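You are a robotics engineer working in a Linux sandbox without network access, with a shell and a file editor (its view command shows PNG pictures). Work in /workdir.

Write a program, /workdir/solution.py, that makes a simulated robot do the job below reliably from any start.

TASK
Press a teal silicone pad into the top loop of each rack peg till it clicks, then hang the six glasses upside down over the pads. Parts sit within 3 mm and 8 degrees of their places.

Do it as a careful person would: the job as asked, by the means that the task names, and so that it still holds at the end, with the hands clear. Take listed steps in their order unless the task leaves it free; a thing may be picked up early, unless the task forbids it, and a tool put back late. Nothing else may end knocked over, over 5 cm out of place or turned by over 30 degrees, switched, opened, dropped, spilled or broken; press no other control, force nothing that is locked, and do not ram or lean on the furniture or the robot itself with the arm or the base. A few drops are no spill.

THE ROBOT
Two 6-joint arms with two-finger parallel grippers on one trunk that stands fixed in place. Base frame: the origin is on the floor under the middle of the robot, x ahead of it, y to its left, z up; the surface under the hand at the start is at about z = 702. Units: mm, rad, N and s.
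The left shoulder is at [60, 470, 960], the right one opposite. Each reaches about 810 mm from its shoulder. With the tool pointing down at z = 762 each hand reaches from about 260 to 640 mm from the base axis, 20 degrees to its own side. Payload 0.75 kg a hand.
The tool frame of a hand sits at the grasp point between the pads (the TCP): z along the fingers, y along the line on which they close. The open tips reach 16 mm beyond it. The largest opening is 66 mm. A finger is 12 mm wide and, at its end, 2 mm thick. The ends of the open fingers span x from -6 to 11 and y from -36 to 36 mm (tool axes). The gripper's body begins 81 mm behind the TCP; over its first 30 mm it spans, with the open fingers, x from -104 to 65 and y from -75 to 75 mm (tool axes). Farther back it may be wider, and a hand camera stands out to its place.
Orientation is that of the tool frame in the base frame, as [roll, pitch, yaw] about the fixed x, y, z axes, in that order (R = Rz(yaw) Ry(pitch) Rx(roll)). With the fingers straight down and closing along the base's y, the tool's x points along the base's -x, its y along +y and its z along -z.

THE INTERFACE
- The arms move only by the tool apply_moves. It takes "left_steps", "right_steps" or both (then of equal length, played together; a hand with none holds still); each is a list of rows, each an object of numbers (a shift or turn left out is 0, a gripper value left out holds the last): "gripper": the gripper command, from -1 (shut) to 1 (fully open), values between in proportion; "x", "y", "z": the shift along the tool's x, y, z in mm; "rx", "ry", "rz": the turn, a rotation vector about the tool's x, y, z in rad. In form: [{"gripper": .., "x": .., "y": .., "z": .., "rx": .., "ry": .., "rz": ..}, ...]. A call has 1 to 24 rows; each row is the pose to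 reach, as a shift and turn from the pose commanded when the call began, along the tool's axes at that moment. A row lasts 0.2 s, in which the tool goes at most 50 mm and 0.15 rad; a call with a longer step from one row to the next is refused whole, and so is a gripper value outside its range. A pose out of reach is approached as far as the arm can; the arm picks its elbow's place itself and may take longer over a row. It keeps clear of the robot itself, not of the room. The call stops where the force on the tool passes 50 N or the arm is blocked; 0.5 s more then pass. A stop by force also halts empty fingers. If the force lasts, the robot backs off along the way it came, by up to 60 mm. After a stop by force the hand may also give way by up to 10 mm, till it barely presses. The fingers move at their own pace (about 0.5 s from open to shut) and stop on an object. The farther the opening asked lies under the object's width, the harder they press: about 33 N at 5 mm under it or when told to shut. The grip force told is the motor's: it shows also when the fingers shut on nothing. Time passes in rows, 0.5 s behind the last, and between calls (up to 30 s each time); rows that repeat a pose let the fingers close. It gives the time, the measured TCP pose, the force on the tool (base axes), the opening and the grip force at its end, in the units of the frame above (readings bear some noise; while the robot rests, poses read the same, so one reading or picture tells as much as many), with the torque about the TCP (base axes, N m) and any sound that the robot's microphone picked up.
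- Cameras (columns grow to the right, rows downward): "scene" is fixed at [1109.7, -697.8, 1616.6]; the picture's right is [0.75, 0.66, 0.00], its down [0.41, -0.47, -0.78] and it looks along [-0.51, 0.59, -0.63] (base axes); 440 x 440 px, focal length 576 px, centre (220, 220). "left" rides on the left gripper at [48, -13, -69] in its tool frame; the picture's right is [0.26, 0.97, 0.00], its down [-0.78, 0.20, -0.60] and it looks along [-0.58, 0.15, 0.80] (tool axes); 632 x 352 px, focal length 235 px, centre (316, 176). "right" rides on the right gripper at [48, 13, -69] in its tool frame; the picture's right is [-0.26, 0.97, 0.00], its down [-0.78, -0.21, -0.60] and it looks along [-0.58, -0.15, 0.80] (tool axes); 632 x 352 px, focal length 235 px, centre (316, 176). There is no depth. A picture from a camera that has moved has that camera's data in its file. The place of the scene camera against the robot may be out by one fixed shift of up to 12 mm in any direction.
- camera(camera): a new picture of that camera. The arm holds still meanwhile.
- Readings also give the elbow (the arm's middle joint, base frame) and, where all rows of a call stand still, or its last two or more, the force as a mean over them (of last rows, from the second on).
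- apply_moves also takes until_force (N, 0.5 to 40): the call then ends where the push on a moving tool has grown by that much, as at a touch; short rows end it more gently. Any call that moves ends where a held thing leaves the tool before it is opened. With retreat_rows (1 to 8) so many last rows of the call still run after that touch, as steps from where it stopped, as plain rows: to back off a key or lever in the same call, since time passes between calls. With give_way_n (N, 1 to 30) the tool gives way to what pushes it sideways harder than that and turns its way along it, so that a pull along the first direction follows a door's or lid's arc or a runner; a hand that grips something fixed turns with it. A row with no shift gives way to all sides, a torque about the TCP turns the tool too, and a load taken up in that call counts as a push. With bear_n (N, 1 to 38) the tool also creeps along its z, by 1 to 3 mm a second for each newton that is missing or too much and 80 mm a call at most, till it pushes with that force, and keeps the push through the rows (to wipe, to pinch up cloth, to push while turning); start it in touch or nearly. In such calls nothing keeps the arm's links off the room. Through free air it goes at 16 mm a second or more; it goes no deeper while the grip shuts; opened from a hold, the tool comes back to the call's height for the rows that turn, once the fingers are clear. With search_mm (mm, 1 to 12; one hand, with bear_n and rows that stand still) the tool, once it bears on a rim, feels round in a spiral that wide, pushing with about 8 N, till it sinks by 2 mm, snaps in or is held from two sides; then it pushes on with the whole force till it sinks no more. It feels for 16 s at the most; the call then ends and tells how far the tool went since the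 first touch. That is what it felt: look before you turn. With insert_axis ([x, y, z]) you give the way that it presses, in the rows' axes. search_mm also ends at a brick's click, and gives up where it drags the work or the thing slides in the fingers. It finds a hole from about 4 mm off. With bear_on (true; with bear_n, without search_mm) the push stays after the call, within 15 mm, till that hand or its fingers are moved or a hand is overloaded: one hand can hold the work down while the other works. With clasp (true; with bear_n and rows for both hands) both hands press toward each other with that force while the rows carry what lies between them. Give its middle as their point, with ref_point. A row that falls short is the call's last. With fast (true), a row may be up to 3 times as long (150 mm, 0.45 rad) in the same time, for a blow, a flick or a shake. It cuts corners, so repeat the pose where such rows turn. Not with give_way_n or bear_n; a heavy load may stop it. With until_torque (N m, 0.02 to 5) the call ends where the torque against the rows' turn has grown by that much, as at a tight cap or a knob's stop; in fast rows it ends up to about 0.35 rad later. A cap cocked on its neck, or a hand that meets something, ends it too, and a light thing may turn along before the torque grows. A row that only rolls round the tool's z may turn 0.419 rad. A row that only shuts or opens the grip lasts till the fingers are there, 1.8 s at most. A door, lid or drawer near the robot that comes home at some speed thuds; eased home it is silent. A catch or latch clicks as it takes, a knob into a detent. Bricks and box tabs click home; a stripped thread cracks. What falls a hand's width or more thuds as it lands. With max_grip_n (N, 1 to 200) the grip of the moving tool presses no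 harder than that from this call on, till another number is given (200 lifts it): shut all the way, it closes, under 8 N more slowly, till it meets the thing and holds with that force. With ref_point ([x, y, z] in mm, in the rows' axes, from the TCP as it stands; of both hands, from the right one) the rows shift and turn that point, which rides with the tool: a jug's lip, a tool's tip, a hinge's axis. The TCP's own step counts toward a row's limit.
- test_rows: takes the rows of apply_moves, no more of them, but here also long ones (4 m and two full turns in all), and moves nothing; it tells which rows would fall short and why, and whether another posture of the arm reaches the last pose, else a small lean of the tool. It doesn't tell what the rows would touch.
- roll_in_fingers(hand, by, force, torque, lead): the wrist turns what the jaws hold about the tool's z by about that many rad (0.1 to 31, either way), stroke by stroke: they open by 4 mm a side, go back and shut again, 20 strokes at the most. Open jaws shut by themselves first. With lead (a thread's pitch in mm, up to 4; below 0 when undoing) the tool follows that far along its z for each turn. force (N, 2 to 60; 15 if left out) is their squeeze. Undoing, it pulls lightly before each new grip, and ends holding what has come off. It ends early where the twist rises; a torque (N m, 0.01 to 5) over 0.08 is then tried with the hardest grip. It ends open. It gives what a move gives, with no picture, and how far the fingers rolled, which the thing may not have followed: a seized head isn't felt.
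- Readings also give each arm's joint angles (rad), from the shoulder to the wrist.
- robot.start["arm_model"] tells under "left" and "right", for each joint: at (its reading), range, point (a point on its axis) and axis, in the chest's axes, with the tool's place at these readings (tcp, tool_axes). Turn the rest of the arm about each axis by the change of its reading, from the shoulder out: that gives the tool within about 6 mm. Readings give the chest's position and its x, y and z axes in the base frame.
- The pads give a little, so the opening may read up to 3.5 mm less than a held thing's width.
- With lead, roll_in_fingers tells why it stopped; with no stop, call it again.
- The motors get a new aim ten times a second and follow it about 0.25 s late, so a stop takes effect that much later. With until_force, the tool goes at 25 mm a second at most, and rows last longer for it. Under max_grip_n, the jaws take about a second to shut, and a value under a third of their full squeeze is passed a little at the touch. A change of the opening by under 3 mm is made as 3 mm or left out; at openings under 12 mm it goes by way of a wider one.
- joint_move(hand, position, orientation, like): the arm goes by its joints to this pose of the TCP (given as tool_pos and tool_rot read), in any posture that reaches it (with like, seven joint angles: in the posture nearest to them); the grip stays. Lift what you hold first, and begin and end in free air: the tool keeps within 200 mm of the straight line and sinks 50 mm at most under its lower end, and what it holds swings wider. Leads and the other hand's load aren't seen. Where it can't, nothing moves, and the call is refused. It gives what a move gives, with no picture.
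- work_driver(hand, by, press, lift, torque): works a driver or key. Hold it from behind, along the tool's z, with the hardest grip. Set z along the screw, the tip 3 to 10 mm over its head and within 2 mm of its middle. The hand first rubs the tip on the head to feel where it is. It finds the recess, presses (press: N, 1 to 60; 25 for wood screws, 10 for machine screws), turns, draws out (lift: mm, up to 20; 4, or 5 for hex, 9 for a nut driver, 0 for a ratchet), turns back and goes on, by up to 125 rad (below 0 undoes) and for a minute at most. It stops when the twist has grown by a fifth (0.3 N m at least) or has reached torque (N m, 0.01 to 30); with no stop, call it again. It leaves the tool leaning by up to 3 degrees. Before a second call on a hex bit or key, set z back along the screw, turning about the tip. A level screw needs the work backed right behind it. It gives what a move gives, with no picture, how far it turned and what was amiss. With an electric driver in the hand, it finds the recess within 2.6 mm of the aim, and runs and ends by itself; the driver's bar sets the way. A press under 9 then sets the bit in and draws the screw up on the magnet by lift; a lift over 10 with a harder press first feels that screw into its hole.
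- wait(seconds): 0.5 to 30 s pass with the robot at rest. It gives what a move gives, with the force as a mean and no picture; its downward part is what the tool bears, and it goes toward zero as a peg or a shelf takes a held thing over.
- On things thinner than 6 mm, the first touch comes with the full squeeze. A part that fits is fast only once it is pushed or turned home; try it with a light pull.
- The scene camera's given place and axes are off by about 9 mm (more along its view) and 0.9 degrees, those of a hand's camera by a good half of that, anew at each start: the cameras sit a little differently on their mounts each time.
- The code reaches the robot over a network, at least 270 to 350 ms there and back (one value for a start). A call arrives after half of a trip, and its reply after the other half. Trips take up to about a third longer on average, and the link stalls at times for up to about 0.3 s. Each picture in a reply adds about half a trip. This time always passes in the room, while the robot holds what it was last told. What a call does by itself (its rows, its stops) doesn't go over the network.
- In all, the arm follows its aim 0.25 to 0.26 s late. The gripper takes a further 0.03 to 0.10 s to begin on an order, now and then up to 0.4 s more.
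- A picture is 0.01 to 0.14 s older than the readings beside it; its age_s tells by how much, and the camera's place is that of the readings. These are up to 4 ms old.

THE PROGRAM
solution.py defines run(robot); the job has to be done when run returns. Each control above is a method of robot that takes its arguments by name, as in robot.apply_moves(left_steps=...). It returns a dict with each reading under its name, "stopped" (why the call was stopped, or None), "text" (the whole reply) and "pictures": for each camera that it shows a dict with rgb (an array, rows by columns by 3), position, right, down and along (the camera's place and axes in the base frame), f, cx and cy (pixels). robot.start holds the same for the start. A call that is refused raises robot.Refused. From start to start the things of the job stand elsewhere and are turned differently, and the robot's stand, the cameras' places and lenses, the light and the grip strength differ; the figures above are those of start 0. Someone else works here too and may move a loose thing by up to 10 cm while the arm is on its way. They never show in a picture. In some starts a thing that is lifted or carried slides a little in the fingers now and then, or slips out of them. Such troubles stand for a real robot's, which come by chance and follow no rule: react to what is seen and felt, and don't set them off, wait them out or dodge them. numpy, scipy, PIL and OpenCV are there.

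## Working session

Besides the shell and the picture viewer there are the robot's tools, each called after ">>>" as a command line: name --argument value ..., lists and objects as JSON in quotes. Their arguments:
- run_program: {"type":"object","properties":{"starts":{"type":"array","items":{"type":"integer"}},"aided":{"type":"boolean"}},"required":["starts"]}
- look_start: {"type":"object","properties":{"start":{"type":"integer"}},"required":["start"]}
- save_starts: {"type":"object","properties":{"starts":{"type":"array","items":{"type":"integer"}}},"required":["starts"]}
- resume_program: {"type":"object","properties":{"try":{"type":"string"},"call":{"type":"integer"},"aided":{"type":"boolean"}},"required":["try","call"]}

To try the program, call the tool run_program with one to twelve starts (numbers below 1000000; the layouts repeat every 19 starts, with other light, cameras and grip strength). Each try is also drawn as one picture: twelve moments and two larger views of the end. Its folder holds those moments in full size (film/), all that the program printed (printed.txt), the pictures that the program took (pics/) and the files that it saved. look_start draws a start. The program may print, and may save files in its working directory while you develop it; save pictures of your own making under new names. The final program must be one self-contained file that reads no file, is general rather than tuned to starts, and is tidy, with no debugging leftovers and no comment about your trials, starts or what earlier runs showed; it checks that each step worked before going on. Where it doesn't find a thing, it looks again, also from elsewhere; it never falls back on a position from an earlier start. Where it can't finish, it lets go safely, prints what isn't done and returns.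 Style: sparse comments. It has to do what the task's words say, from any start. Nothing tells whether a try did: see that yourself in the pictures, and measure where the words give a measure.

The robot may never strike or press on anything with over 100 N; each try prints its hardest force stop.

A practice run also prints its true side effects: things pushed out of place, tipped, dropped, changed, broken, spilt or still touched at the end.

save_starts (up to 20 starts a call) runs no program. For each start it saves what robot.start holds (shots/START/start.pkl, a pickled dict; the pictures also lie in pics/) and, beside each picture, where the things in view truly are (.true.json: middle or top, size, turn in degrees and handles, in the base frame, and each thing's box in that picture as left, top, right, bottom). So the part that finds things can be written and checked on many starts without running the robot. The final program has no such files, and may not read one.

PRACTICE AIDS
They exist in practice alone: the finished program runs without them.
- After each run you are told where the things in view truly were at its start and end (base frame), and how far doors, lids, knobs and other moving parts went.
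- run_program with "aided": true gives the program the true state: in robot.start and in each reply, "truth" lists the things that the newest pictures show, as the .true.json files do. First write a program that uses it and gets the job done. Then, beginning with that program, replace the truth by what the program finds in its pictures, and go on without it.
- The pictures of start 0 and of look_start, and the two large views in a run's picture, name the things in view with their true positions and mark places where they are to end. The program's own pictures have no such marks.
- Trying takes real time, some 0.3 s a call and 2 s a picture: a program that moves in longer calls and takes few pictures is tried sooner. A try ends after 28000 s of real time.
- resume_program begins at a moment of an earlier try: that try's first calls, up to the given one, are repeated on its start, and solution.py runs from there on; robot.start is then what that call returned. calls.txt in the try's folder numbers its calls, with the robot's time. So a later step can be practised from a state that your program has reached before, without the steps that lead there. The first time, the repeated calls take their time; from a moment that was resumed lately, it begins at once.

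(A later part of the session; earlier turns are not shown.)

>>> resume_program --try "099_start101" --call 738 --aided true

```text
start 101: the program ran to its end; ended at 1629 s after 18 calls; force stops 0; side effects: glass broken; drip tray was pushed out of place; picture: runs/100_start101/film.png
truly, at the start (base frame, mm): embossed glass middle [402.0, 429.0, 760.0], turned -114.0 degrees; embossed glass middle [506.0, 563.0, 760.0], turned -70.0 degrees; embossed glass middle [433.0, 274.0, 760.0], turned 77.0 degrees; embossed glass middle [570.0, 280.0, 760.0], turned 38.0 degrees; embossed glass middle [592.0, 422.0, 760.0], turned 63.0 degrees; embossed glass middle [763.0, 236.0, 760.0], turned 87.0 degrees; silicone pad middle [488.0, -210.0, 716.0], turned -108.0 degrees; silicone pad middle [448.0, 93.0, 716.0], turned 14.0 degrees; silicone pad middle [393.0, -197.0, 716.0], turned 87.0 degrees; silicone pad middle [583.0, -144.0, 716.0], turned 146.0 degrees; silicone pad middle [457.0, -8.0, 716.0], turned 178.0 degrees; silicone pad middle [553.0, -226.0, 716.0], turned -79.0 degrees; glass rack middle [609.0, 81.0, 823.0], turned -80.0 degrees; drip tray middle [609.0, 81.0, 716.0], turned -80.0 degrees
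truly, at the end (base frame, mm): embossed glass middle [381.0, 175.0, 747.0], turned 54.0 degrees; embossed glass middle [441.0, -262.0, 843.0], turned -162.0 degrees; embossed glass middle [328.0, -201.0, 843.0], turned -140.0 degrees; embossed glass middle [397.0, -344.0, 843.0], turned 98.0 degrees; embossed glass middle [485.0, -178.0, 843.0], turned 59.0 degrees; embossed glass middle [7753.0, -3901.0, -60038.0], turned 18.0 degrees; silicone pad middle [328.0, -202.0, 878.0], turned -16.0 degrees; silicone pad middle [285.0, -284.0, 878.0], turned 150.0 degrees; silicone pad middle [372.0, -118.0, 878.0], turned 41.0 degrees; silicone pad middle [485.0, -177.0, 878.0], turned 37.0 degrees; silicone pad middle [398.0, -343.0, 878.0], turned -95.0 degrees; silicone pad middle [441.0, -261.0, 878.0], turned -125.0 degrees; glass rack middle [388.0, -223.0, 823.0], turned -118.0 degrees; drip tray middle [389.0, -224.0, 716.0], turned -118.0 degrees
truly, parts that move: tea box flap turns from 0 (shut) to 160 (open) degrees: 144.7 at the start, 144.7 to 144.7 on the way, 144.7 at the end; left table drawer slides from 0 (shut) to 440 (open) mm: 78.6 at the start, 78.6 to 78.6 on the way, 78.6 at the end
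Broke off a step: the right arm was stopped in row 5 (right hand): the held thing left the tool; the commanded pose is now the measured one
```

```bash
cd /workdir && ./L 100_start101 | cut -c1-200
```

```text
/workdir/runs/100_start101
715 1601 q [1. 0.62 1.86 2.2 0.78 -1.19] g in glass [0.23 -0.95 0.2 ] w 62.3 [0.12 -0.66 0.01 0.9 0.12 2.26] 0.49
716 1603 19.4 [4.5, 8.2, -9.0]
716 1603 hang 3 -23.75 5.0 0.59
720 1614 q [1. 0.48 1.83 2.03 0.71 -0.96] g in glass [0.22 -0.95 0.21] w 62.3 [2.38 -0.58 -0.01 0.61 0.67 2.65] 0.46
722 1616 q [1. 0.31 1.77 1.78 0.64 -0.65] g in glass [0.23 -0.95 0.2 ] w 62.3 [2.58 -0.69 -0.01 0.58 0.8 2.77] 0.49
724 1618 q [1. 0.25 1.71 1.58 0.63 -0.58] g in glass [0.37 -0.92 0.16] w 62.3 [2.53 -0.94 -0.03 0.56 0.83 2.32] 0.5
726 1621 q [1. 0.25 1.69 1.44 0.68 -0.7 ] g in glass [0.56 -0.82 0.14] w 62.1 [2. 7.57 0.15 -1.5 0.6 3.52] 0.43
728 1623 q [1. 0.25 1.65 1.28 0.74 -0.83] g in glass [0.74 -0.67 0.13] w 62.1 [2.52 8.08 0.11 -1.51 0.65 4.76] 0.47
730 1626 q [1. 0.24 1.62 1.13 0.78 -0.93] g in glass [0.85 -0.5 0.16] w 62.1 [2.79 8.33 0.1 -1.8 0.73 3.96] 0.52
731 1629 ! stopped in row 5 (right hand): the held thing left the tool; the commanded pose is now the measured one crash
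Broke off a step: the right arm was stopped in row 5 (right hand): the held thing left the tool; the commanded pose is now the measured one
```

```bash
cd /workdir && ./L 099_start9 | awk '$1>=360 && $1<=760' | grep -v "true\|TRUEOFF\|rim\|by pads\|settle\|foot\|drop\|nudged\|hung\|down\| off " | cut -c1-190 | head -70; ./L 099_start13 | awk '$1>=655 && $1<=670' | cut -c1-150; sed -n '555,557p;625,627p' runs/099_start9/calls.txt; sed -n '665,668p' runs/099_start13/calls.txt; cat src/l_fallen.py
```

```text
364 759 pinch 3.2
364 759 handover 320.0 120.0 170 70.0 15.0 0.36 [0.18 0.77 1.97 1.52 1.81 2.02] [1.05 0.86 1.32 1.72 0.56 -0.8 ]
367 772 offered 3.2
378 793 at [-0.1 0.11 -0.14 -0.26 0.94 0.06]
381 801 hang 1 0.0 14.88 0.78
386 818 held [0.43 -8.01 -0.01 1.82 0.45 -1.49] 0.49 63.2
388 824 FAILED a glass catches on the way to its pad
390 828 find [32, 116, 118, 30]
390 828 hang 1 -2.5 20.19 0.73
392 833 held [0.52 -6.36 0.01 1.44 0.63 -1.1 ] 0.49 63.2
396 842 held [0.61 -4.66 0.02 1.46 0.73 -1.04] 0.51 63.2
405 860 glass [434. 167.5 713.68] left lean 4.01
414 879 pinch 2.4
414 879 handover 320.0 120.0 170 70.0 15.0 0.35 [0.18 0.78 1.96 1.5 1.82 2.08] [1.05 0.85 1.32 1.7 0.55 -0.81]
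417 892 offered 2.4
427 911 at [0.12 0.21 0.08 0.75 -0.06 -0.17]
430 918 hang 4 0.0 14.51 0.87
435 937 held [0.75 -0.42 0. 2.26 0.55 -1.02] 0.61 63.8
435 937 hang 4 0.0 14.95 0.86
437 939 held [0.94 -0.34 -0.02 2.17 0.65 -1.15] 0.62 63.8
441 948 held [0.88 -0.68 -0.01 2.47 0.68 -1.27] 0.6 63.8
449 963 glass [582.5 236.5 713.68] left lean 4.01
459 984 pinch 3.0
459 984 handover 280.0 120.0 170 90.0 15.0 0.38 [0.21 0.68 2.49 1.8 1.77 -1.6 ] [1.08 0.84 1.27 1.22 0.65 -1.02]
461 994 offered 3.0
472 1015 at [0.07 0.02 -0.12 -0.54 -0.21 -0.2 ]
475 1022 hang 0 23.75 5.05 0.58
480 1040 held [0.29 -1.23 0. 1.76 0.7 0.31] 0.48 62.4
485 1051 held [0.46 -1.26 -0.01 1.68 0.72 0.06] 0.5 62.4
493 1067 glass [402.5 -24.5 713.68] left lean 4.01
503 1089 pinch 3.2
503 1089 handover 320.0 60.0 170 70.0 15.0 0.42 [0.33 0.8 1.9 1.66 1.75 -1.13] [1.2 0.71 1.69 -2.43 0.65 1.03]
505 1098 offered 2.6
515 1119 at [0.21 0.1 0.15 0.22 0.08 -0.01]
518 1126 hang 2 -23.75 3.83 0.93
523 1144 held [-0.38 -1.63 0.01 2.73 0.61 -0.44] 0.52 62.8
523 1144 hang 2 -28.75 4.02 0.88
525 1146 held [-0.18 -1.49 0.01 2.68 0.64 -0.73] 0.55 62.8
530 1157 held [-0.28 -0.92 0.01 2.13 0.59 -0.98] 0.55 62.8
540 1175 glass [707. 176.5 713.68] left lean 30.24
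556 1206 pinch 6.0
556 1206 aside [412. 213. 711.21] lean 29.7
557 1208 ! stopped in row 5 (left hand): the held thing left the tool; the commanded pose is now the measured one None
557 1208 FAILED the left arm was stopped in row 5 (left hand): the held thing left the tool; the commanded pose is now the measured one
607 1316 grainy [[450.0, -250.0, 0.35], [340.0, -180.0, 0.23], [630.0, 40.0, 0.16], [710.0, 310.0, 0.11]]
607 1316 survey 18 pads [] glasses [[640.0, 40.0]]
607 1316 hang 3 -23.75 5.05 0.66
612 1333 glass [639.5 40. 711.23] left lean 40.17
626 1362 pinch 8.4
626 1362 aside [412. 48. 711.23] lean 40.78
627 1364 ! stopped in row 5 (left hand): the held thing left the tool; the commanded pose is now the measured one None
627 1364 FAILED the left arm was stopped in row 5 (left hand): the held thing left the tool; the commanded pose is now the measured one
682 1488 grainy [[470.0, -230.0, 0.46], [340.0, -180.0, 0.37], [570.0, -30.0, 0.22], [380.0, -340.0, 0.18], [700.0, 350.0, 0.12]]
686 1497 lying [542.29 -52.68 -134.9 0.39] [541.88 -53.12 -134.94 0.4 ] [559.44 -36.24 -135.82 0.29] [564.67 -51.53 106.22 0.16] [559.43 -35.59 -10.76 0.07]
686 1497 survey 18 pads [] glasses []
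686 1497 hang 3 -23.75 5.05 0.67
691 1512 FAILED a glass wasn't found
735 1603 grainy [[340.0, -180.0, 0.32], [470.0, -230.0, 0.25], [570.0, -20.0, 0.17], [700.0, 330.0, 0.15], [370.0, -340.0, 0.14]]
739 1612 lying [542.7 -53.23 -135.83 0.36] [568.49 -25.65 -133.52 0.27] [552.5 -36.41 -28.36 0.15] [560.51 -46.19 138.16 0.18] [558.76 -35.41 5.92 0.08]
739 1612 survey 18 pads [] glasses []
739 1612 hang 3 -23.75 5.04 0.66
744 1628 FAILED a glass wasn't found
656 1454 hung [-0.56 0.02 0.59] [-0.08 0.02] 0.51 off [0.7 -0. ]
656 1454 TRUEOFF 3 [0.99 0.1 ] err [-0.29 -0.1 ] tilt 180 rack [(371.0, -216.0, -109.0)]
657 1458 nudged [1.79 1.74]
657 1458 glass [686. 250. 708.04] left lean 18.43
662 1472 rim [686. 250. 708.04] [(([1. , 0.25, 0.01]), 0.58), (([-60.5 , 66.25, 0.01]), 0.16)]
662 1472 true embossed [683.0, 254.0, 757.0] est-true [1.6 -1.26 1.01] tilt 0 yaw -83.0
664 1475 rim [687. 250.25 708.05] [(([-0.5 , 0.25, 0. ]), 0.55)]
666 1478 rim [687. 250.25 708.05] [(([-0.5, -0.5, 0. ]), 0.46)]
668 1483 ! stopped in row 8 (left hand): the held thing left the tool; the commanded pose is now the measured one None
668 1483 FAILED the left arm was stopped in row 8 (left hand): the held thing left the tool; the commanded pose is now the measured one
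555 1203.3 s apply_moves
556 1206.1 s apply_moves
557 1207.9 s apply_moves
625 1359.0 s apply_moves
626 1361.7 s apply_moves
627 1363.9 s apply_moves
665 1478.3 s apply_moves
666 1478.7 s camera
667 1480.7 s apply_moves
668 1483.4 s apply_moves
# ---- Glasses that have slipped and fallen

def plan_raising(cell, glass):
    """An arm and its tool poses: down before a lying glass's mouth, in over its wall, and up with it till it stands."""
    spot, share = np.r_[place(glass, GLASS_HEIGHT / 2 * Z)[:2], cell.table + 4], np.linspace(0, 1, 7)[:, None]
    rising = tipped_glass(spot, heading_of(glass[:3, 2]) + share * SPINS[9::9], LYING * (1 - share), cell.size)
    coming = np.array([shift(110 * Z) @ glass @ shift(29 * Z), glass @ shift(29 * Z), glass])
    stages, grips = np.vstack([np.broadcast_to(coming[:, None], rising[:3].shape), rising]), rim_grips(cell, 0 * Z)[0]
    tools = (stages[:, :, None] @ grips[place(glass @ grips, TIP)[:, 2] > cell.table + 22]).reshape(10, -1, 4, 4)
    for arm in (cell.left, cell.right):
        steady = (np.abs(np.diff(arm.inverse(tools), axis=0)) < 0.9).all((0, 2))
        ways = tools[:, steady & (arm.leeway(tools).min(0) > 0.1)]
        room = np.min([cell.room(arm, stage, 30) for stage in ways], 0)
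        if (room > 6).any():
            merit = np.minimum(room, 25) - 15 * ways[:, :, 2, 2].max(0) - 2 * np.ptp(arm.inverse(ways), 0).sum(1)
            return arm, ways[:, np.argmax(np.where(room > 6, merit, -np.inf))]
    return None


def raise_glass(cell, arm, tools):
    LOG('raise', arm.side, angle_between(tools[:, :3, 2], -Z) / DEG)
    cell.travel(arm, tools[0], width=30)
    with arm.dip():
        with suppress(Failed):
            arm.line(*tools[1:3], speed=45)
            if arm.grip(0) > 1.2:
                arm.line(*tools[3:], speed=60)
                arm.lower(shift(-2 * Z) @ tools[-1])
            else:
                arm.line(tools[1], speed=45)
        LOG('  raised', arm.width)
        arm.release(30)


def pull_glass(cell, glass):
    """Draws a lying glass along foot first, with the open fingers set astride it."""
    flip, lean = grid([0, np.pi], np.arange(-45, 46, 15) * DEG).T
    top, pull = shift(place(glass, 20 * Z) + 22 * Z), shift(glass[:3, 2] * [-90, -90, 0])
    tools = top @ turn(2, heading_of(glass[:3, 2]) + flip) @ turn(1, np.pi + lean) @ shift(-TIP)
    for arm in (cell.left, cell.right):
        room = np.min([cell.room(arm, move @ tools, 60) for move in (shift(60 * Z), np.eye(4), pull)], 0)
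        best = cell.choose(arm, tools, room, 100 * np.abs(lean))
        if best is not None and off_rack(cell.rack, (pull @ glass)[:3, 3]) > 30:
            LOG('pull', arm.side, lean[best] / DEG)
            cell.travel(arm, shift(60 * Z) @ tools[best], width=55 * cell.size)
            with arm.dip():
                arm.line(shift(8 * Z) @ tools[best], speed=50)
                arm.lower(shift(4 * Z) @ tools[best])
                return arm.line(pull @ shift(-3 * Z) @ arm.forward(arm.goal), speed=30, loaded=True)
    raise Failed("a glass lies where no hand can get at it")


def take_upturned_glass(cell, glass):
    arm = cell.right
    tool = cell.choose_low(arm, glass @ turn(2, SPINS) @ inv(FOOT_HOLD), OPEN)
    if tool is None:
        raise Failed("a glass stands where no hand can get at it")
    cell.travel(arm, shift(100 * Z) @ tool, width=OPEN)
    with arm.dip():
        grip_foot(cell, find_foot(cell, tool @ FOOT_HOLD))


def retrieve_glass(cell, glass):
    """Takes a glass that is upside down; stands one up that lies on its side, or else draws it into the open."""
    if glass[2, 2] < -0.5:
        take_upturned_glass(cell, glass)
    elif plan := plan_raising(cell, glass):
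        raise_glass(cell, *plan)
    else:
        pull_glass(cell, glass)
```

```bash
cd /workdir && cp -r src src_100 && wc -l src/*.py debug.py && cat src/a_geometry.py src/b_arm.py
```

```text
   132 src/a_geometry.py
   200 src/b_arm.py
   129 src/c_image.py
   191 src/d_rack.py
    65 src/e_pad.py
   164 src/f_glass.py
    49 src/g_room.py
   249 src/h_cell.py
   229 src/i_pads.py
   162 src/j_slide.py
   234 src/k_glasses.py
    70 src/l_fallen.py
   110 src/z_run.py
    98 debug.py
  2082 total
import itertools
from collections import namedtuple
from contextlib import contextmanager, suppress

import cv2
import numpy as np
from scipy import ndimage
from scipy.optimize import least_squares
from scipy.spatial import cKDTree
from scipy.spatial.transform import Rotation

DEG = np.pi / 180
SPINS = np.arange(-180, 180, 5) * DEG
X, Y, Z = np.eye(3)
SIDES = ("left", "right")


class Failed(Exception):
    pass


# ---- Geometry

def norm(v):
    return np.linalg.norm(v, axis=-1)


def unit(v):
    return np.asarray(v) / (norm(v)[..., None] + 1e-12)


def pose(rot=np.eye(3), at=(0, 0, 0)):
    rot, at = np.asarray(rot), np.asarray(at)
    out = np.zeros(np.broadcast_shapes(rot.shape[:-2], at.shape[:-1]) + (4, 4))
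    out[..., :3, :3], out[..., :3, 3], out[..., 3, 3] = rot[..., :3, :3], at, 1
    return out


def shift(by):
    return pose(at=by)


def turn(axis, angle):
    out = np.zeros(np.shape(angle) + (4, 4))
    i, j = (axis + 1) % 3, (axis + 2) % 3
    out[..., axis, axis] = out[..., 3, 3] = 1
    out[..., i, i] = out[..., j, j] = np.cos(angle)
    out[..., j, i], out[..., i, j] = np.sin(angle), -np.sin(angle)
    return out


def inv(frame):
    back = np.swapaxes(frame[..., :3, :3], -1, -2)
    return pose(back, -(back @ frame[..., :3, 3:])[..., 0])


def scaled(frame, factor):
    return pose(frame, factor * frame[..., :3, 3])


def place(frame, points):
    points = np.asarray(points, float)
    moved = points @ np.swapaxes(frame[..., :3, :3], -1, -2)
    return moved + (frame[..., :3, 3] if points.ndim == 1 else frame[..., None, :3, 3])


def twist(step):
    return pose(Rotation.from_rotvec(step[..., :3]).as_matrix(), step[..., 3:6])


def untwist(frame):
    return np.concatenate([Rotation.from_matrix(frame[..., :3, :3]).as_rotvec(), frame[..., :3, 3]], -1)


def blend(a, b, share):
    return a @ twist(np.multiply.outer(share, untwist(inv(a) @ b)))


def aim(heading, dip, roll=0.0):
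    """The tool points along heading, dip below the level; at roll 0 its camera is underneath."""
    return turn(2, heading) @ turn(1, np.pi / 2 + dip) @ turn(2, roll)


def frame_along(axis, at):
    side = unit(np.cross(Y if abs(axis[1]) < 0.9 else X, axis))
    return pose(np.c_[side, np.cross(axis, side), axis], at)


def heading_of(v):
    return np.arctan2(v[..., 1], v[..., 0])


def angle_between(a, b):
    return np.arccos(np.clip((unit(a) * unit(b)).sum(-1), -1, 1))


def ring(radius, height, count):
    t = np.arange(count) * 2 * np.pi / count
    return np.c_[radius * np.cos(t), radius * np.sin(t), np.full(count, height)]


def grid(*axes):
    return np.stack(np.meshgrid(*axes, indexing="ij"), -1).reshape(-1, len(axes)).astype(float)


# ---- Kinematics

SHOULDER = {"left": np.array([60.0, 470, 960]), "right": np.array([60.0, -470, 960])}
MIRROR = {"left": -1, "right": 1}
UPPER_ARM, FOREARM, HAND = np.array([59.55, 0, 300]), 300.0, 199.7
LOWEST = np.array([-3.05, -1.815, 0.3, -3.05, 0.2, -3.05])
HIGHEST = np.array([3.05, 1.22, 3.1, 3.05, 2.199, 3.05])


def links(side, q):
    """Frames of the elbow, the wrist and the tool."""
    s, q = MIRROR[side], np.moveaxis(q, -1, 0)
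    elbow = shift(SHOULDER[side]) @ turn(2, s * q[0]) @ turn(1, q[1]) @ shift(UPPER_ARM)
    wrist = elbow @ turn(1, q[2]) @ shift(FOREARM * Z)
    return elbow, wrist, wrist @ turn(2, s * q[3]) @ turn(1, q[4]) @ turn(2, s * q[5]) @ shift(HAND * Z)


def inverse(side, tool):
    """Joint angles with the elbow up; NaN out of reach."""
    s, upper, crook = MIRROR[side], norm(UPPER_ARM), np.arctan2(UPPER_ARM[0], UPPER_ARM[2])
    w = tool[..., :3, 3] - HAND * tool[..., :3, 2] - SHOULDER[side]
    cos = (norm(w) ** 2 - upper ** 2 - FOREARM ** 2) / (2 * upper * FOREARM)
    bend = np.arccos(np.where(np.abs(cos) <= 1, cos, np.nan))
    lift = np.arctan2(norm(w[..., :2]), w[..., 2]) - np.arctan2(FOREARM * np.sin(bend), upper + FOREARM * cos)
    m = inv(turn(2, heading_of(w)) @ turn(1, lift + bend)) @ tool
    return np.stack([s * heading_of(w), lift - crook, bend + crook, s * np.arctan2(m[..., 1, 2], m[..., 0, 2]),
                     np.arccos(np.clip(m[..., 2, 2], -1, 1)), s * np.arctan2(m[..., 2, 1], -m[..., 2, 0])], -1)
# ---- Arms

OPEN = 66.0
TIP = np.array([2.8, 0, 16])
STIFFNESS = np.array([43, 265, 227, 78, 37, 10.4]) * 1e3
MOST_GIVE = np.array([0.2, 0.08, 0.06, 0.08, 0.1, 0.05])


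def nominal_eye(side):
    s = -MIRROR[side]
    u, _, v = np.linalg.svd([[0.256 * s, -0.7757, -0.5768], [0.967, 0.2054 * s, 0.1528 * s], [0, -0.5968, 0.8025]])
    return pose(u @ v, [48, -13.1 * s, -69.6 - 0.8 * s])


def stride(before, after):
    """The length of a step, or of one that takes as long as its turn."""
    step = untwist(inv(before) @ after)
    return np.maximum(norm(step[..., 3:]), 340 * norm(step[..., :3]))


class Arm:
    """Moves in true coordinates: it allows for its mount, its joints' zero errors, their sag and their sticking."""

    def __init__(self, robot, side):
        self.robot, self.side = robot, side
        self.zero, self.mount, self.eye = np.zeros(6), np.eye(4), nominal_eye(side)
        self.lean, self.heard = np.zeros(6), ""
        self.pad = self.glass = None  # the pose of what it holds, in the tool's frame
        self.read(robot.start)
        self.goal = self.q

    def read(self, reply):
        told = np.delete(reply[self.side + "_joint angles"], 2)
        tool = pose(Rotation.from_euler("xyz", reply[self.side + "_tool_rot"]).as_matrix(),
                    reply[self.side + "_tool_pos"])
        fine = inverse(self.side, pose(blend(tool, links(self.side, told)[2], 0.5), tool[:3, 3]))
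        self.q = fine if np.abs(fine - told).max() < 0.02 else told
        self.width = reply[self.side + "_width"]
        self.force = np.array(reply[self.side + "_force"])
        self.stopped = reply.get("stopped")
        self.heard += str(reply.get("heard", ""))

    def forward(self, q):
        return self.mount @ links(self.side, q + self.zero)[2]

    def inverse(self, tool):
        return inverse(self.side, inv(self.mount) @ tool) - self.zero

    @property
    def tool(self):
        return self.forward(self.q)

    @property
    def camera(self):
        return self.tool @ self.eye

    @property
    def holds_foot(self):
        return self.glass is not None and self.glass[2, 2] > 0

    def leeway(self, tools):
        """How far the joints stay from their limits at these poses; negative out of reach."""
        q = self.inverse(tools)
        return np.nan_to_num(np.minimum(q - LOWEST, HIGHEST - q).min(-1), nan=-1.0)

    def rates(self, q, point):
        """How a point of the tool moves with each joint."""
        return (place(self.forward(q + 1e-4 * np.eye(6)), point) - place(self.forward(q), point)) / 1e-4

    def friction(self, q):
        """By how much each joint sticks, and by how much it sags."""
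        reach = norm((links(self.side, q)[1][:3, 3] - SHOULDER[self.side])[:2])
        play = np.array([5.5, max(0.027 * reach - 2, 3), 6.5, 1, 1, 4.5])
        return play * 0.8e-3, np.array([0, 0.027 * reach + 2, 13, 0, 0, 0]) * 1e-3

    def follow(self, path, loaded=False, rest=2, width=None):
        """Plays joint angles as rows, counted from where the arm is or, if it is loaded, from its last goal."""
        path = list(path) + [path[-1]] * rest
        if not loaded:
            self.goal = self.q
        while path:
            origin = inv(links(self.side, self.goal + self.lean - self.friction(self.goal)[1])[2])
            poses = [np.eye(4)]
            while path and len(poses) < 24 and norm(untwist(poses[-1])[:3]) < 1.8:
                q = path.pop(0)
                play, sag = self.friction(q)
                self.lean, self.goal = np.clip(self.lean + play * (q - self.goal) / 0.002, -play, play), q
                last, new = poses[-1], origin @ links(self.side, q + self.lean - sag)[2]
                poses += [new] if stride(last, new) < 49 else [blend(last, new, 0.5), new]
            rows = [dict(zip(("rx", "ry", "rz", "x", "y", "z"), untwist(new).tolist())) for new in poses[1:]]
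            if width is not None:
                rows[0]["gripper"] = float(2 * width / OPEN - 1)
            try:
                self.read(self.robot.apply_moves(**{self.side + "_steps": rows}))
            except self.robot.Refused as reason:
                self.stopped = f"refused: {reason}"
            if self.stopped:
                self.goal = self.q
                raise Failed(f"the {self.side} arm was {self.stopped}")

    def pace(self, dense, speed):
        """Rows along a finely sampled joint path, eased at both ends; speed in mm/s."""
        if not np.abs(np.diff(dense, axis=0)).max() < 0.6:
            raise Failed(f"the {self.side} arm can't reach")
        tools = self.forward(dense)
        along = np.r_[0, np.cumsum(stride(tools[:-1], tools[1:]) + 1e-6)]
        for count in itertools.count(1):
            rate = np.minimum(np.minimum(np.arange(1, count + 1), np.arange(count, 0, -1)) / 3, 1)
            if rate.sum() * speed * 0.2 >= along[-1]:
                at = np.cumsum(rate) / rate.sum() * along[-1]
                return np.stack([np.interp(at, along, joint) for joint in dense.T], -1)

    def route(self, stops, speed):
        legs = [self.inverse(blend(a, b, np.linspace(0, 1, 16))) for a, b in zip(stops, stops[1:])]
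        return self.pace(np.vstack(legs), speed)

    def line(self, *tools, speed=120, loaded=False, width=None):
        self.follow(self.route([self.forward(self.goal if loaded else self.q), *tools], speed), loaded, width=width)

    def swing(self, tool):
        self.follow(self.pace(np.linspace(self.q, self.inverse(tool), 24), 200))

    def rise(self, by, speed=70):
        self.line(shift(by * Z) @ self.tool, speed=speed)

    @contextmanager
    def dip(self, way_out=Z):
        """Whatever happens meanwhile, the hand afterwards comes straight out again as far as it went in."""
        entry = self.tool
        try:
            yield
        finally:
            self.line(shift(max((entry - self.tool)[:3, 3] @ way_out, 0) * way_out) @ self.tool, speed=70)

    def settle(self, tool, within, part=shift(TIP)):
        """Brings a part of the tool to its place, within so much along its axes. The wrist, which sticks least,
        does the last bit."""
        target, ease = (tool @ part)[:3, 3], 1e-3 * np.array([0.25, 0.12, 0.2, 1, 1, 0.1])
        for slack in np.linspace(1, 2.2, 13):
            now = self.tool @ part
            miss = target - now[:3, 3]
            if norm(miss @ now[:3, :3] / within) < slack:
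                break
            if norm(miss) > 4 or norm(untwist(inv(self.tool) @ tool)[:3]) > 1.5 * DEG:
                self.line(tool, speed=40)
            else:
                rates = self.rates(self.q, part[:3, 3]) * ease[:, None]
                self.follow([self.q + ease * (rates @ np.linalg.solve(rates.T @ rates + 2e-4 * np.eye(3), miss))])
        LOG('    settle', round((slack - 1) * 10), miss @ now[:3, :3]) if slack > 1.65 else 0

    def lower(self, tool, beyond=16):
        """Goes down to a pose, and on till the load rests on something."""
        for depth in range(1, beyond, 2):
            self.line(shift(-depth * Z) @ tool, speed=15, loaded=True)
            if self.tool[2, 3] > tool[2, 3] - depth + 4:
                break

    def wound_up(self, q, force):
        """The goal at which the soft joints, held at these angles, make the fingertips exert this force."""
        return np.clip(q + self.rates(q, TIP) @ force / STIFFNESS, LOWEST, HIGHEST)

    def push(self, tool, force, speed=20):
        self.follow(self.pace(np.linspace(self.goal, self.wound_up(self.inverse(tool), force), 8), speed), True)

    def drag(self, tools, speed):
        """Leads a load along these poses, keeping ahead of it by as much as the soft joints give."""
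        path = self.inverse(tools) + np.clip(self.goal - self.q, -MOST_GIVE, MOST_GIVE)
        self.follow(self.pace(np.vstack([self.goal, np.clip(path, LOWEST, HIGHEST)]), speed), True)
        LOG('  lag', (self.tool - tools[-1])[:3, 3].round(), ((self.goal - self.q) * 1e3).round(), self.width, round(norm(self.force))) if VERBOSE else 0

    def outward(self, point):
        return unit((point - SHOULDER[self.side]) * [1, 1, 0])

    def heave(self, tool):
        """Moves a load that the shoulder can hold but hardly raise; rather than that, the hand goes farther out."""
        tools = shift(np.outer(range(30), self.outward(tool[:3, 3]))) @ tool
        for _ in range(5):
            raising = np.maximum(self.q[1] - self.inverse(tools)[:, 1], 0)
            self.drag(tools[[np.argmin(np.nan_to_num(raising, nan=1))]], 60)
            if self.tool[2, 3] > tool[2, 3] - 3:
                break

    def relax(self):
        with suppress(Failed):
            self.follow(self.pace(np.array([self.goal, self.q]), 100), True)

    def grip(self, width):
        self.follow([self.goal], True, 3, width)
        return self.width

    def release(self, width):
        self.pad = self.glass = None
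        for _ in range(3):
            with suppress(Failed):
                if self.grip(width) > width - 0.7:
                    break

    def look(self):
        rgb = np.asarray(self.robot.camera(camera=self.side)["pictures"][self.side]["rgb"], np.uint8)
        return View(rgb, self.camera, finger_mask(self.eye, self.width))
```

```bash
cd /workdir && cat src/h_cell.py src/g_room.py
```

```text
# ---- The work cell: what stands where, and how the arms get about in it

def view_poses(arm, eye, target):
    """Tool poses with the camera at eye and the target in the part of the picture that the fingers leave free."""
    return frame_along(unit(np.subtract(target, eye)), eye) @ turn(2, SPINS) @ turn(0, -0.34) @ inv(arm.eye)


def off_rack(racks, spots):
    """How far spots on the table lie outside the rack's base."""
    return norm(np.maximum(np.abs(place(inv(racks), spots)[..., :2]) - (55, 100), 0)) - 32


def nearest(spots, others):
    """For each spot, the level distance to the nearest of the others."""
    gaps = np.asarray(spots)[..., None, :2] - np.reshape(others, (-1, 3))[:, :2]
    return norm(gaps).min(-1, initial=1e3)


def opens_up(gaps, path, slope, enough):
    """Whether a gap is wide enough all along a path; it may narrow toward both ends."""
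    wanted = np.minimum(gaps[0] + slope * norm(path - path[0]), gaps[-1] + slope * norm(path - path[-1]))
    return (gaps > np.minimum(wanted - 15 * slope, enough)).all()


def rest_pose(arm):
    s = MIRROR[arm.side]
    return pose(aim(s * 20 * DEG, 80 * DEG), (330, -s * 380, 1080))


class Cell:
    def __init__(self, robot):
        self.arms = {side: Arm(robot, side) for side in SIDES}
        self.left, self.right = self.arms.values()
        self.estimate = Estimate(self.arms)
        self.pads, self.glasses, self.fallen = [], [], []
        self.padded, self.hung = set(), {}  # pegs with a pad; pegs with a glass, and by how much it is off
        self.at_work = self.home = self.way = None
        self.regrips, self.random = 0, np.random.default_rng(1)
        self.drift = np.array([0.8, 0.2, 0])  # what makes up for a glass's shift as the fingers let go of it

    rack = property(lambda self: self.estimate.rack)
    table = property(lambda self: self.estimate.table)
    size = property(lambda self: self.estimate.size)

    def seat(self, peg):
        """The middle of a seated pad's top, in the rack's frame."""
        return self.size * (LOOPS[peg] + SEATED * Z)

    def hanging(self, peg):
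        return shift(self.seat(peg) + self.size * GLASS_BASE * Z) @ turn(0, np.pi)

    def obstacles(self, arm, but=None):
        pad, glass = pad_points(self.size)[:48:6], self.size * GLASS_POINTS
        fixed = [self.size * RACK_POINTS] + [self.seat(peg) + pad for peg in self.padded]
        fixed += [place(self.hanging(peg), glass) for peg in self.hung if peg != but]
        other = self.left if arm is self.right else self.right
        hand = [hand_corners(other.width)] + ([] if other.glass is None else [place(other.glass, glass)])
        stays_at = rest_pose(other) if self.at_work == other.side else other.tool
        return np.vstack([place(self.rack, np.vstack(fixed)), place(stays_at, np.vstack(hand))]
                         + [spot + pad for spot in self.pads] + [spot + glass for spot in self.glasses]
                         + [place(lying, glass) for lying in self.fallen])

    def room(self, arm, tools, width=OPEN, points=None):
        """The clearance at each of these poses; minus infinity out of reach."""
        room, reached = np.full(len(tools), -np.inf), arm.leeway(tools) > 0.03
        if reached.any():
            points = self.obstacles(arm) if points is None else points
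            room[reached] = clearance(arm, arm.inverse(tools[reached]), points, self.table, width)
        return room

    def choose(self, arm, tools, room, cost=0, least=3, plenty=25):
        """The index of the pose that is clear, easy on the joints and near the arm's posture, or None."""
        turning = np.nan_to_num(np.abs(arm.inverse(tools) - arm.q)[:, 3:].sum(1))
        merit = np.minimum(room, plenty) + 60 * np.minimum(arm.leeway(tools), 0.35) - 1.5 * turning - cost
        return int(np.argmax(np.where(room >= least, merit, -np.inf))) if room.max() >= least else None

    def choose_low(self, arm, tools, width, cost=0):
        """The best of these poses that can also be come at from straight above, or None."""
        beneath = np.vstack([self.obstacles(arm) - depth * Z for depth in range(0, 151, 30)])
        room = self.room(arm, tools, width, beneath[beneath[:, 2] > self.table])
        best = self.choose(arm, tools, np.minimum(room, self.room(arm, shift(60 * Z) @ tools, width)), cost)
        return None if best is None else tools[best]

    def travel(self, arm, tool, width=None):
        """Goes to a pose, over a detour where the direct way isn't clear."""
        if self.at_work not in (arm.side, None):
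            idle, self.at_work = self.arms[self.at_work], None
            self.travel(idle, rest_pose(idle))
        self.at_work = arm.side
        ends, points, random = np.array([arm.tool, tool]), self.obstacles(arm), self.random
        goal, width = arm.inverse(tool), width if arm.pad is None and arm.glass is None else None
        if np.isnan(goal).any():
            raise Failed(f"the {arm.side} arm can't reach")
        outline = np.vstack([hand_corners(OPEN)] + ([] if arm.glass is None else [place(arm.glass, GLASS_POINTS)]))
        for effort in np.linspace(0, 1, 300):
            level = ends[:, 2, 3].min() + random.uniform(0, 400 * effort ** 0.2)
            vias = arm.inverse(shift(np.outer(np.maximum(level - ends[:, 2, 3], 0), Z)) @ ends)
            vias = np.where(np.isnan(vias), [arm.q, goal], vias)
            vias += effort * random.random() * random.normal([0, -0.4, 0, 0, 0, 0], 0.5, (2, 6))
            stops = [arm.q, *np.clip(vias, LOWEST, HIGHEST), goal]
            path = np.vstack([np.linspace(a, b, 16) for a, b in zip(stops, stops[1:])])
            room = clearance(arm, path, points, self.table, max(arm.width, width or 0), arm.glass)
            tools = arm.forward(path)
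            tips, height = place(tools, TIP), place(tools, outline)[..., 2].min(1) - self.table
            if opens_up(room, tips, 0.2, max(30 - 43 * effort, 9)) and opens_up(height, tips[:, :2], 0.5, 130):
                LOG('   detour', effort) if effort > 0.3 else 0
                return arm.follow(arm.pace(path, 200 if arm.glass is None else 150), width=width)
        raise Failed(f"the {arm.side} arm finds no clear way")

    def view(self, arm, eye, target, roll=None):
        """A picture of the target from this place, or None where the hand can't go."""
        tools = view_poses(arm, eye, target)
        q = np.nan_to_num(arm.inverse(tools))
        cost = 5 * np.abs(q[:, 3]) + (0 if roll is None else 20 * np.abs(q[:, 5] - roll))
        best = self.choose(arm, tools, self.room(arm, tools), cost, least=20)
        if best is None:
            return None
        self.travel(arm, tools[best], width=OPEN)
        return arm.look()

    def view_down(self, target, height):
        arm = self.left if target[1] > 0 else self.right
        out = (target - SHOULDER[arm.side]) * [1, 1, 0]
        return self.view(arm, target - unit(out) * max(norm(out) - 470, 0) + height * Z, target)

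    def sight_rack(self, arm, view, slid=3.0):
        """Updates the estimate. Returns the rack's pose, as this very picture has it if it shows enough."""
        self.estimate.loosen(slid)
        sighting = self.estimate.sight(arm, view.rgb, 60 if self.hung else 27)
        if sighting is None:
            return self.rack
        self.estimate.absorb([sighting])
        return arm.camera @ inv(scaled(sighting[2], self.size))

    def find_rack_by_pads(self, view):
        """Hung glasses hide the rack's wires, but the pads show through them."""
        unseen = np.pad(view.hidden[9:-9, 9:-9], 9, constant_values=True)
        sure = np.float32(teal(view.rgb) > 0.15) * ~unseen
        likely = np.where(unseen, np.float32(0.15), sure)
        inner, outer = (np.vstack([self.seat(peg) + ring(radius, 0, 8) for peg in self.padded]) for radius in (10, 24))

        def score(racks, sigma):
            cameras = inv(racks) @ view.camera
            return (sample(blur(likely, sigma), project(cameras, inner))
                    - sample(blur(sure, sigma), project(cameras, outer))).mean(1)

        span = 144 if self.right.glass is None else 48
        steps = grid([0], [0], SPINS[29:44], np.arange(-span, span + 1, 8), np.arange(-span, span + 1, 8), [0])
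        rough = self.rack @ twist(steps[np.argmax(score(self.rack @ twist(steps), 5) - 2e-4 * norm(steps))])
        step = search([lambda d, s=s: score(rough @ twist(d), s) for s in (5, 4, 3, 3)], (0, 0, 0.04, 4, 4, 0))
        rack = rough @ twist(step)
        LOG('  by pads', untwist(inv(self.rack) @ rack) * [57, 57, 57, 1, 1, 1], score(rack[None], 2))
        KEEP('bypads', view=view, rack=rack, size=self.size)
        if score(rack[None], 2)[0] < 0.45:
            return False
        self.estimate.put(rack)
        self.sight_rack(self.right, view)
        return True

    def seek_rack(self):
        for eye in ((-130, -90, 430), (-230, -130, 426), (-160, -250, 446), (-200, 0, 400))[not self.hung:]:
            middle, up = self.rack[:3, 3], 20 if self.hung and self.right.glass is None else 100
            view = self.view(self.right, np.maximum(middle + eye, (280, -400, 0)), middle + up * Z, roll=0)
            if view and (self.find_rack_by_pads(view) if self.hung else self.estimate.find_rack(self.right, view.rgb)):
                TRUE('glass rack', self.rack[:3, 3] + 114.5 * Z)
                return
        raise Failed("the rack wasn't found")

    def fit_camera(self, arm):
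        best = 0
        for x, y in ((330, 330), (400, 470), (300, 200)):
            spot = np.array([x, -MIRROR[arm.side] * y, 1000])
            arm.swing(pose(aim(heading_of(spot - SHOULDER[arm.side]), 115 * DEG), spot))
            widths, pictures = zip(*[(arm.grip(width), arm.look().rgb) for width in (26, 46, OPEN)])
            eye, quality = fit_eye(arm.side, pictures, widths)
            LOG('eye', arm.side, untwist(inv(nominal_eye(arm.side)) @ eye) * [1000, 1000, 1000, 1, 1, 1], quality)
            if quality > best:
                best, arm.eye, self.estimate.eyes[arm.side] = quality, eye, eye
            if best > 0.7:
                break
        arm.swing(rest_pose(arm))

    def calibrate(self):
        """Looks at the rack from many postures, which fixes its pose and the arms' errors. Returns the views."""
        estimate, sightings, views = self.estimate, [], []
        for arm in self.arms.values():
            self.fit_camera(arm)
        self.seek_rack()
        prior = estimate.mean.copy(), estimate.cov + np.diag(np.r_[100, 100, 0, 1, np.zeros(37)] ** 2)
        for arm in (self.right, self.left):
            for bearing, away, up, roll in ((0, 260, 400, 0), (-35, 230, 330, 0), (-10, 260, 290, 0),
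                                            (0, 130, 400, 1.5), (40, 260, 400, 1.5), (-30, 200, 400, 2.8),
                                            (30, 230, 370, -1.5), (0, 150, 400, -2.8)):
                middle = self.rack[:3, 3]
                way = heading_of(SHOULDER[arm.side] - middle) + MIRROR[arm.side] * bearing * DEG
                view = self.view(arm, middle + [away * np.cos(way), away * np.sin(way), up], middle + 100 * Z, roll)
                sighting = view and estimate.sight(arm, view.rgb, 50)
                if sighting:
                    sightings.append(sighting)
                    views.append((arm, arm.q, view))
                    estimate.absorb(sightings, prior)
            if sum(sighting[0] == arm.side for sighting in sightings) < 3:
                raise Failed(f"the {arm.side} camera doesn't make out the rack")
        LOG('rack', estimate.mean[:3], estimate.mean[3] / DEG, self.size * 100, 'zero', estimate.mean[5:11] / DEG, estimate.mean[23:29] / DEG)
        return [view._replace(camera=arm.forward(q) @ arm.eye) for arm, q, view in views]

    def spot_loose_pads(self, views):
        seats, spots, found = place(self.rack, [self.seat(peg) for peg in range(6)]), [], []
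        for view in views:
            eye = view.camera[:3, 3]
            spots += [spot for spot, share in spot_pads(view, self.table, self.size) if 0.45 < share < 1.35
                      and all(norm(np.cross(seats[peg] - eye, unit(spot - eye))) > 25 for peg in self.padded)]
        spots = np.reshape(spots, (-1, 3))
        while len(spots):
            gaps = norm(spots[:, None] - spots)
            gaps = gaps[np.argmax((gaps < 12).sum(1))]
            found.append(np.median(spots[gaps < 12], 0))
            spots = spots[gaps > 28]
        return found

    def spot_loose_glasses(self, views):
        found = spot_glasses(views, (200, -500), (900, 750), self.table, self.size)
        return [spot for spot, score in found if score > 0.32 and off_rack(self.rack, spot) > 22]

    def fallen_glasses(self, views):
        """Looks closely at grainy spots that nothing accounts for. Gives the poses of glasses that lie still there."""
        for spot in spot_grainy(views, self.table):
            if nearest(spot, self.glasses) > 55 and off_rack(self.rack, spot) > 25 and self.view_down(spot + 40 * Z, 230):
                for _ in range(40):
                    before, view = spot, self.arms[self.at_work].look()
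                    spot, glass, quality = fit_fallen_glass(view, spot, self.size)
                    if quality < 0.5 or norm(spot - before) < 2:
                        break
                if quality > 0.5 and nearest(spot, self.glasses) > 65:
                    yield glass

    def survey(self, views=(), near=(300, 0, 0)):
        """Looks over the table from more and more places, till all loose pads and glasses are found."""
        views, wanted = list(views), (6 - len(self.padded), 6 - len(self.hung))
        targets = grid([270, 450, 650], [-430, -230, -30, 130, 320, 510], [self.table + 50])
        targets = targets[np.argsort(nearest(targets, near))]
        for group in [[]] + np.array_split(targets, 6):
            views += filter(None, [self.view_down(target, 340) for target in group])
            pads, glasses = self.spot_loose_pads(views), self.spot_loose_glasses(views) if views else []
            if len(pads) >= wanted[0] and len(glasses) >= wanted[1]:
                break
        self.pads, self.glasses = pads[:wanted[0]], glasses[:wanted[1]]
        self.fallen = list(itertools.islice(self.fallen_glasses(views), wanted[1] - len(self.glasses)))
        LOG('survey', len(views), 'pads', np.reshape(pads, (-1, 3))[:, :2].round().tolist(), 'glasses', np.reshape(glasses, (-1, 3))[:, :2].round().tolist())
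# ---- Keeping clear of things

HAND_BOXES = np.array([[[-21, -75, -108], [21, 75, -78]], [[-35, -35, -230], [35, 35, -100]],
                       [[20, -24, -88], [62, 24, -68]], [[-107, -22, -140], [-35, 22, -87]]], float)
PLATFORM_FRONT, PLATFORM_TOP = 182.0, 835.0
RACK_POINTS = np.vstack([WIRES[:, :3], grid([-88, 88], np.arange(-105, 106, 15), [15]),
                         grid(np.arange(-70, 71, 14), [-128, 128], [15])]
                        + [handle(np.arange(-120, 121, 6)) + (x, 0, 1.5) for x in (-5.5, 5.5)])
GLASS_POINTS = np.vstack([ring(wall_radius(h), h, 24) for h in (30, 55, 80, 104)] + [ring(28, 0, 12), ring(34.7, 5, 60)])


def hand_corners(width):
    """The last four are the fingertips."""
    fingers = [grid([-2 - 0.362 * t, 7.8 + 0.203 * t], np.multiply([-1, 1], width / 2 + 2 + 0.437 * t), [16 - t])
               for t in (55, 0)]
    return np.vstack([grid(*box.T) for box in HAND_BOXES] + fingers)


def hand_distance(local, width):
    """Roughly how far points, given in the tool's frame, lie from the hand."""
    x, y, t = local[..., 0], np.abs(local[..., 1]) - width / 2, 16 - local[..., 2]
    nearest = np.maximum.reduce([x - 7.8 - 0.203 * t, -2 - 0.362 * t - x, 0.101 * t - y, y - 2 - 0.45 * t,
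                                 -t, t - 95, np.abs(x) - 26, y - 30])
    for low, high in HAND_BOXES:
        out = np.maximum(low - local, local - high)
        nearest = np.minimum(nearest, np.maximum(np.maximum(out[..., 0], out[..., 1]), out[..., 2]))
    return nearest


def clearance(arm, qs, points, table, width=OPEN, glass=None):
    """The least distance of hand, forearm and held glass from the points, the table and the robot's platform."""
    elbow, wrist, tool = (arm.mount @ frame for frame in links(arm.side, qs + arm.zero))
    body = place(tool, hand_corners(width))
    if glass is not None:
        body = np.hstack([place(tool @ glass, GLASS_POINTS[::3]), body])
    least = np.minimum(body[:, :-4, 2].min(1) - table,
                       np.maximum(body[..., 0] - PLATFORM_FRONT, body[..., 2] - PLATFORM_TOP).min(1))
    base = body - SHOULDER[arm.side]
    least = np.minimum(least, np.maximum(norm(base[..., :2]) - 80, base[..., 2] - 50).min(1))
    points = points[cKDTree(place(tool, -130 * Z)).query(points)[0] < 300]
    if len(points):
        least = np.minimum(least, hand_distance(place(inv(tool), points), width).min(1))
        local = place(inv(wrist), points)
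        local[..., 2] -= np.clip(local[..., 2], -FOREARM, 0)
        least = np.minimum(least, norm(local).min(1) - 38)
        if glass is not None:
            local = place(inv(tool @ glass), points)
            least = np.minimum(least, np.maximum(norm(local[..., :2]) - 42, np.abs(local[..., 2] - 52) - 52).min(1))
    return least
```

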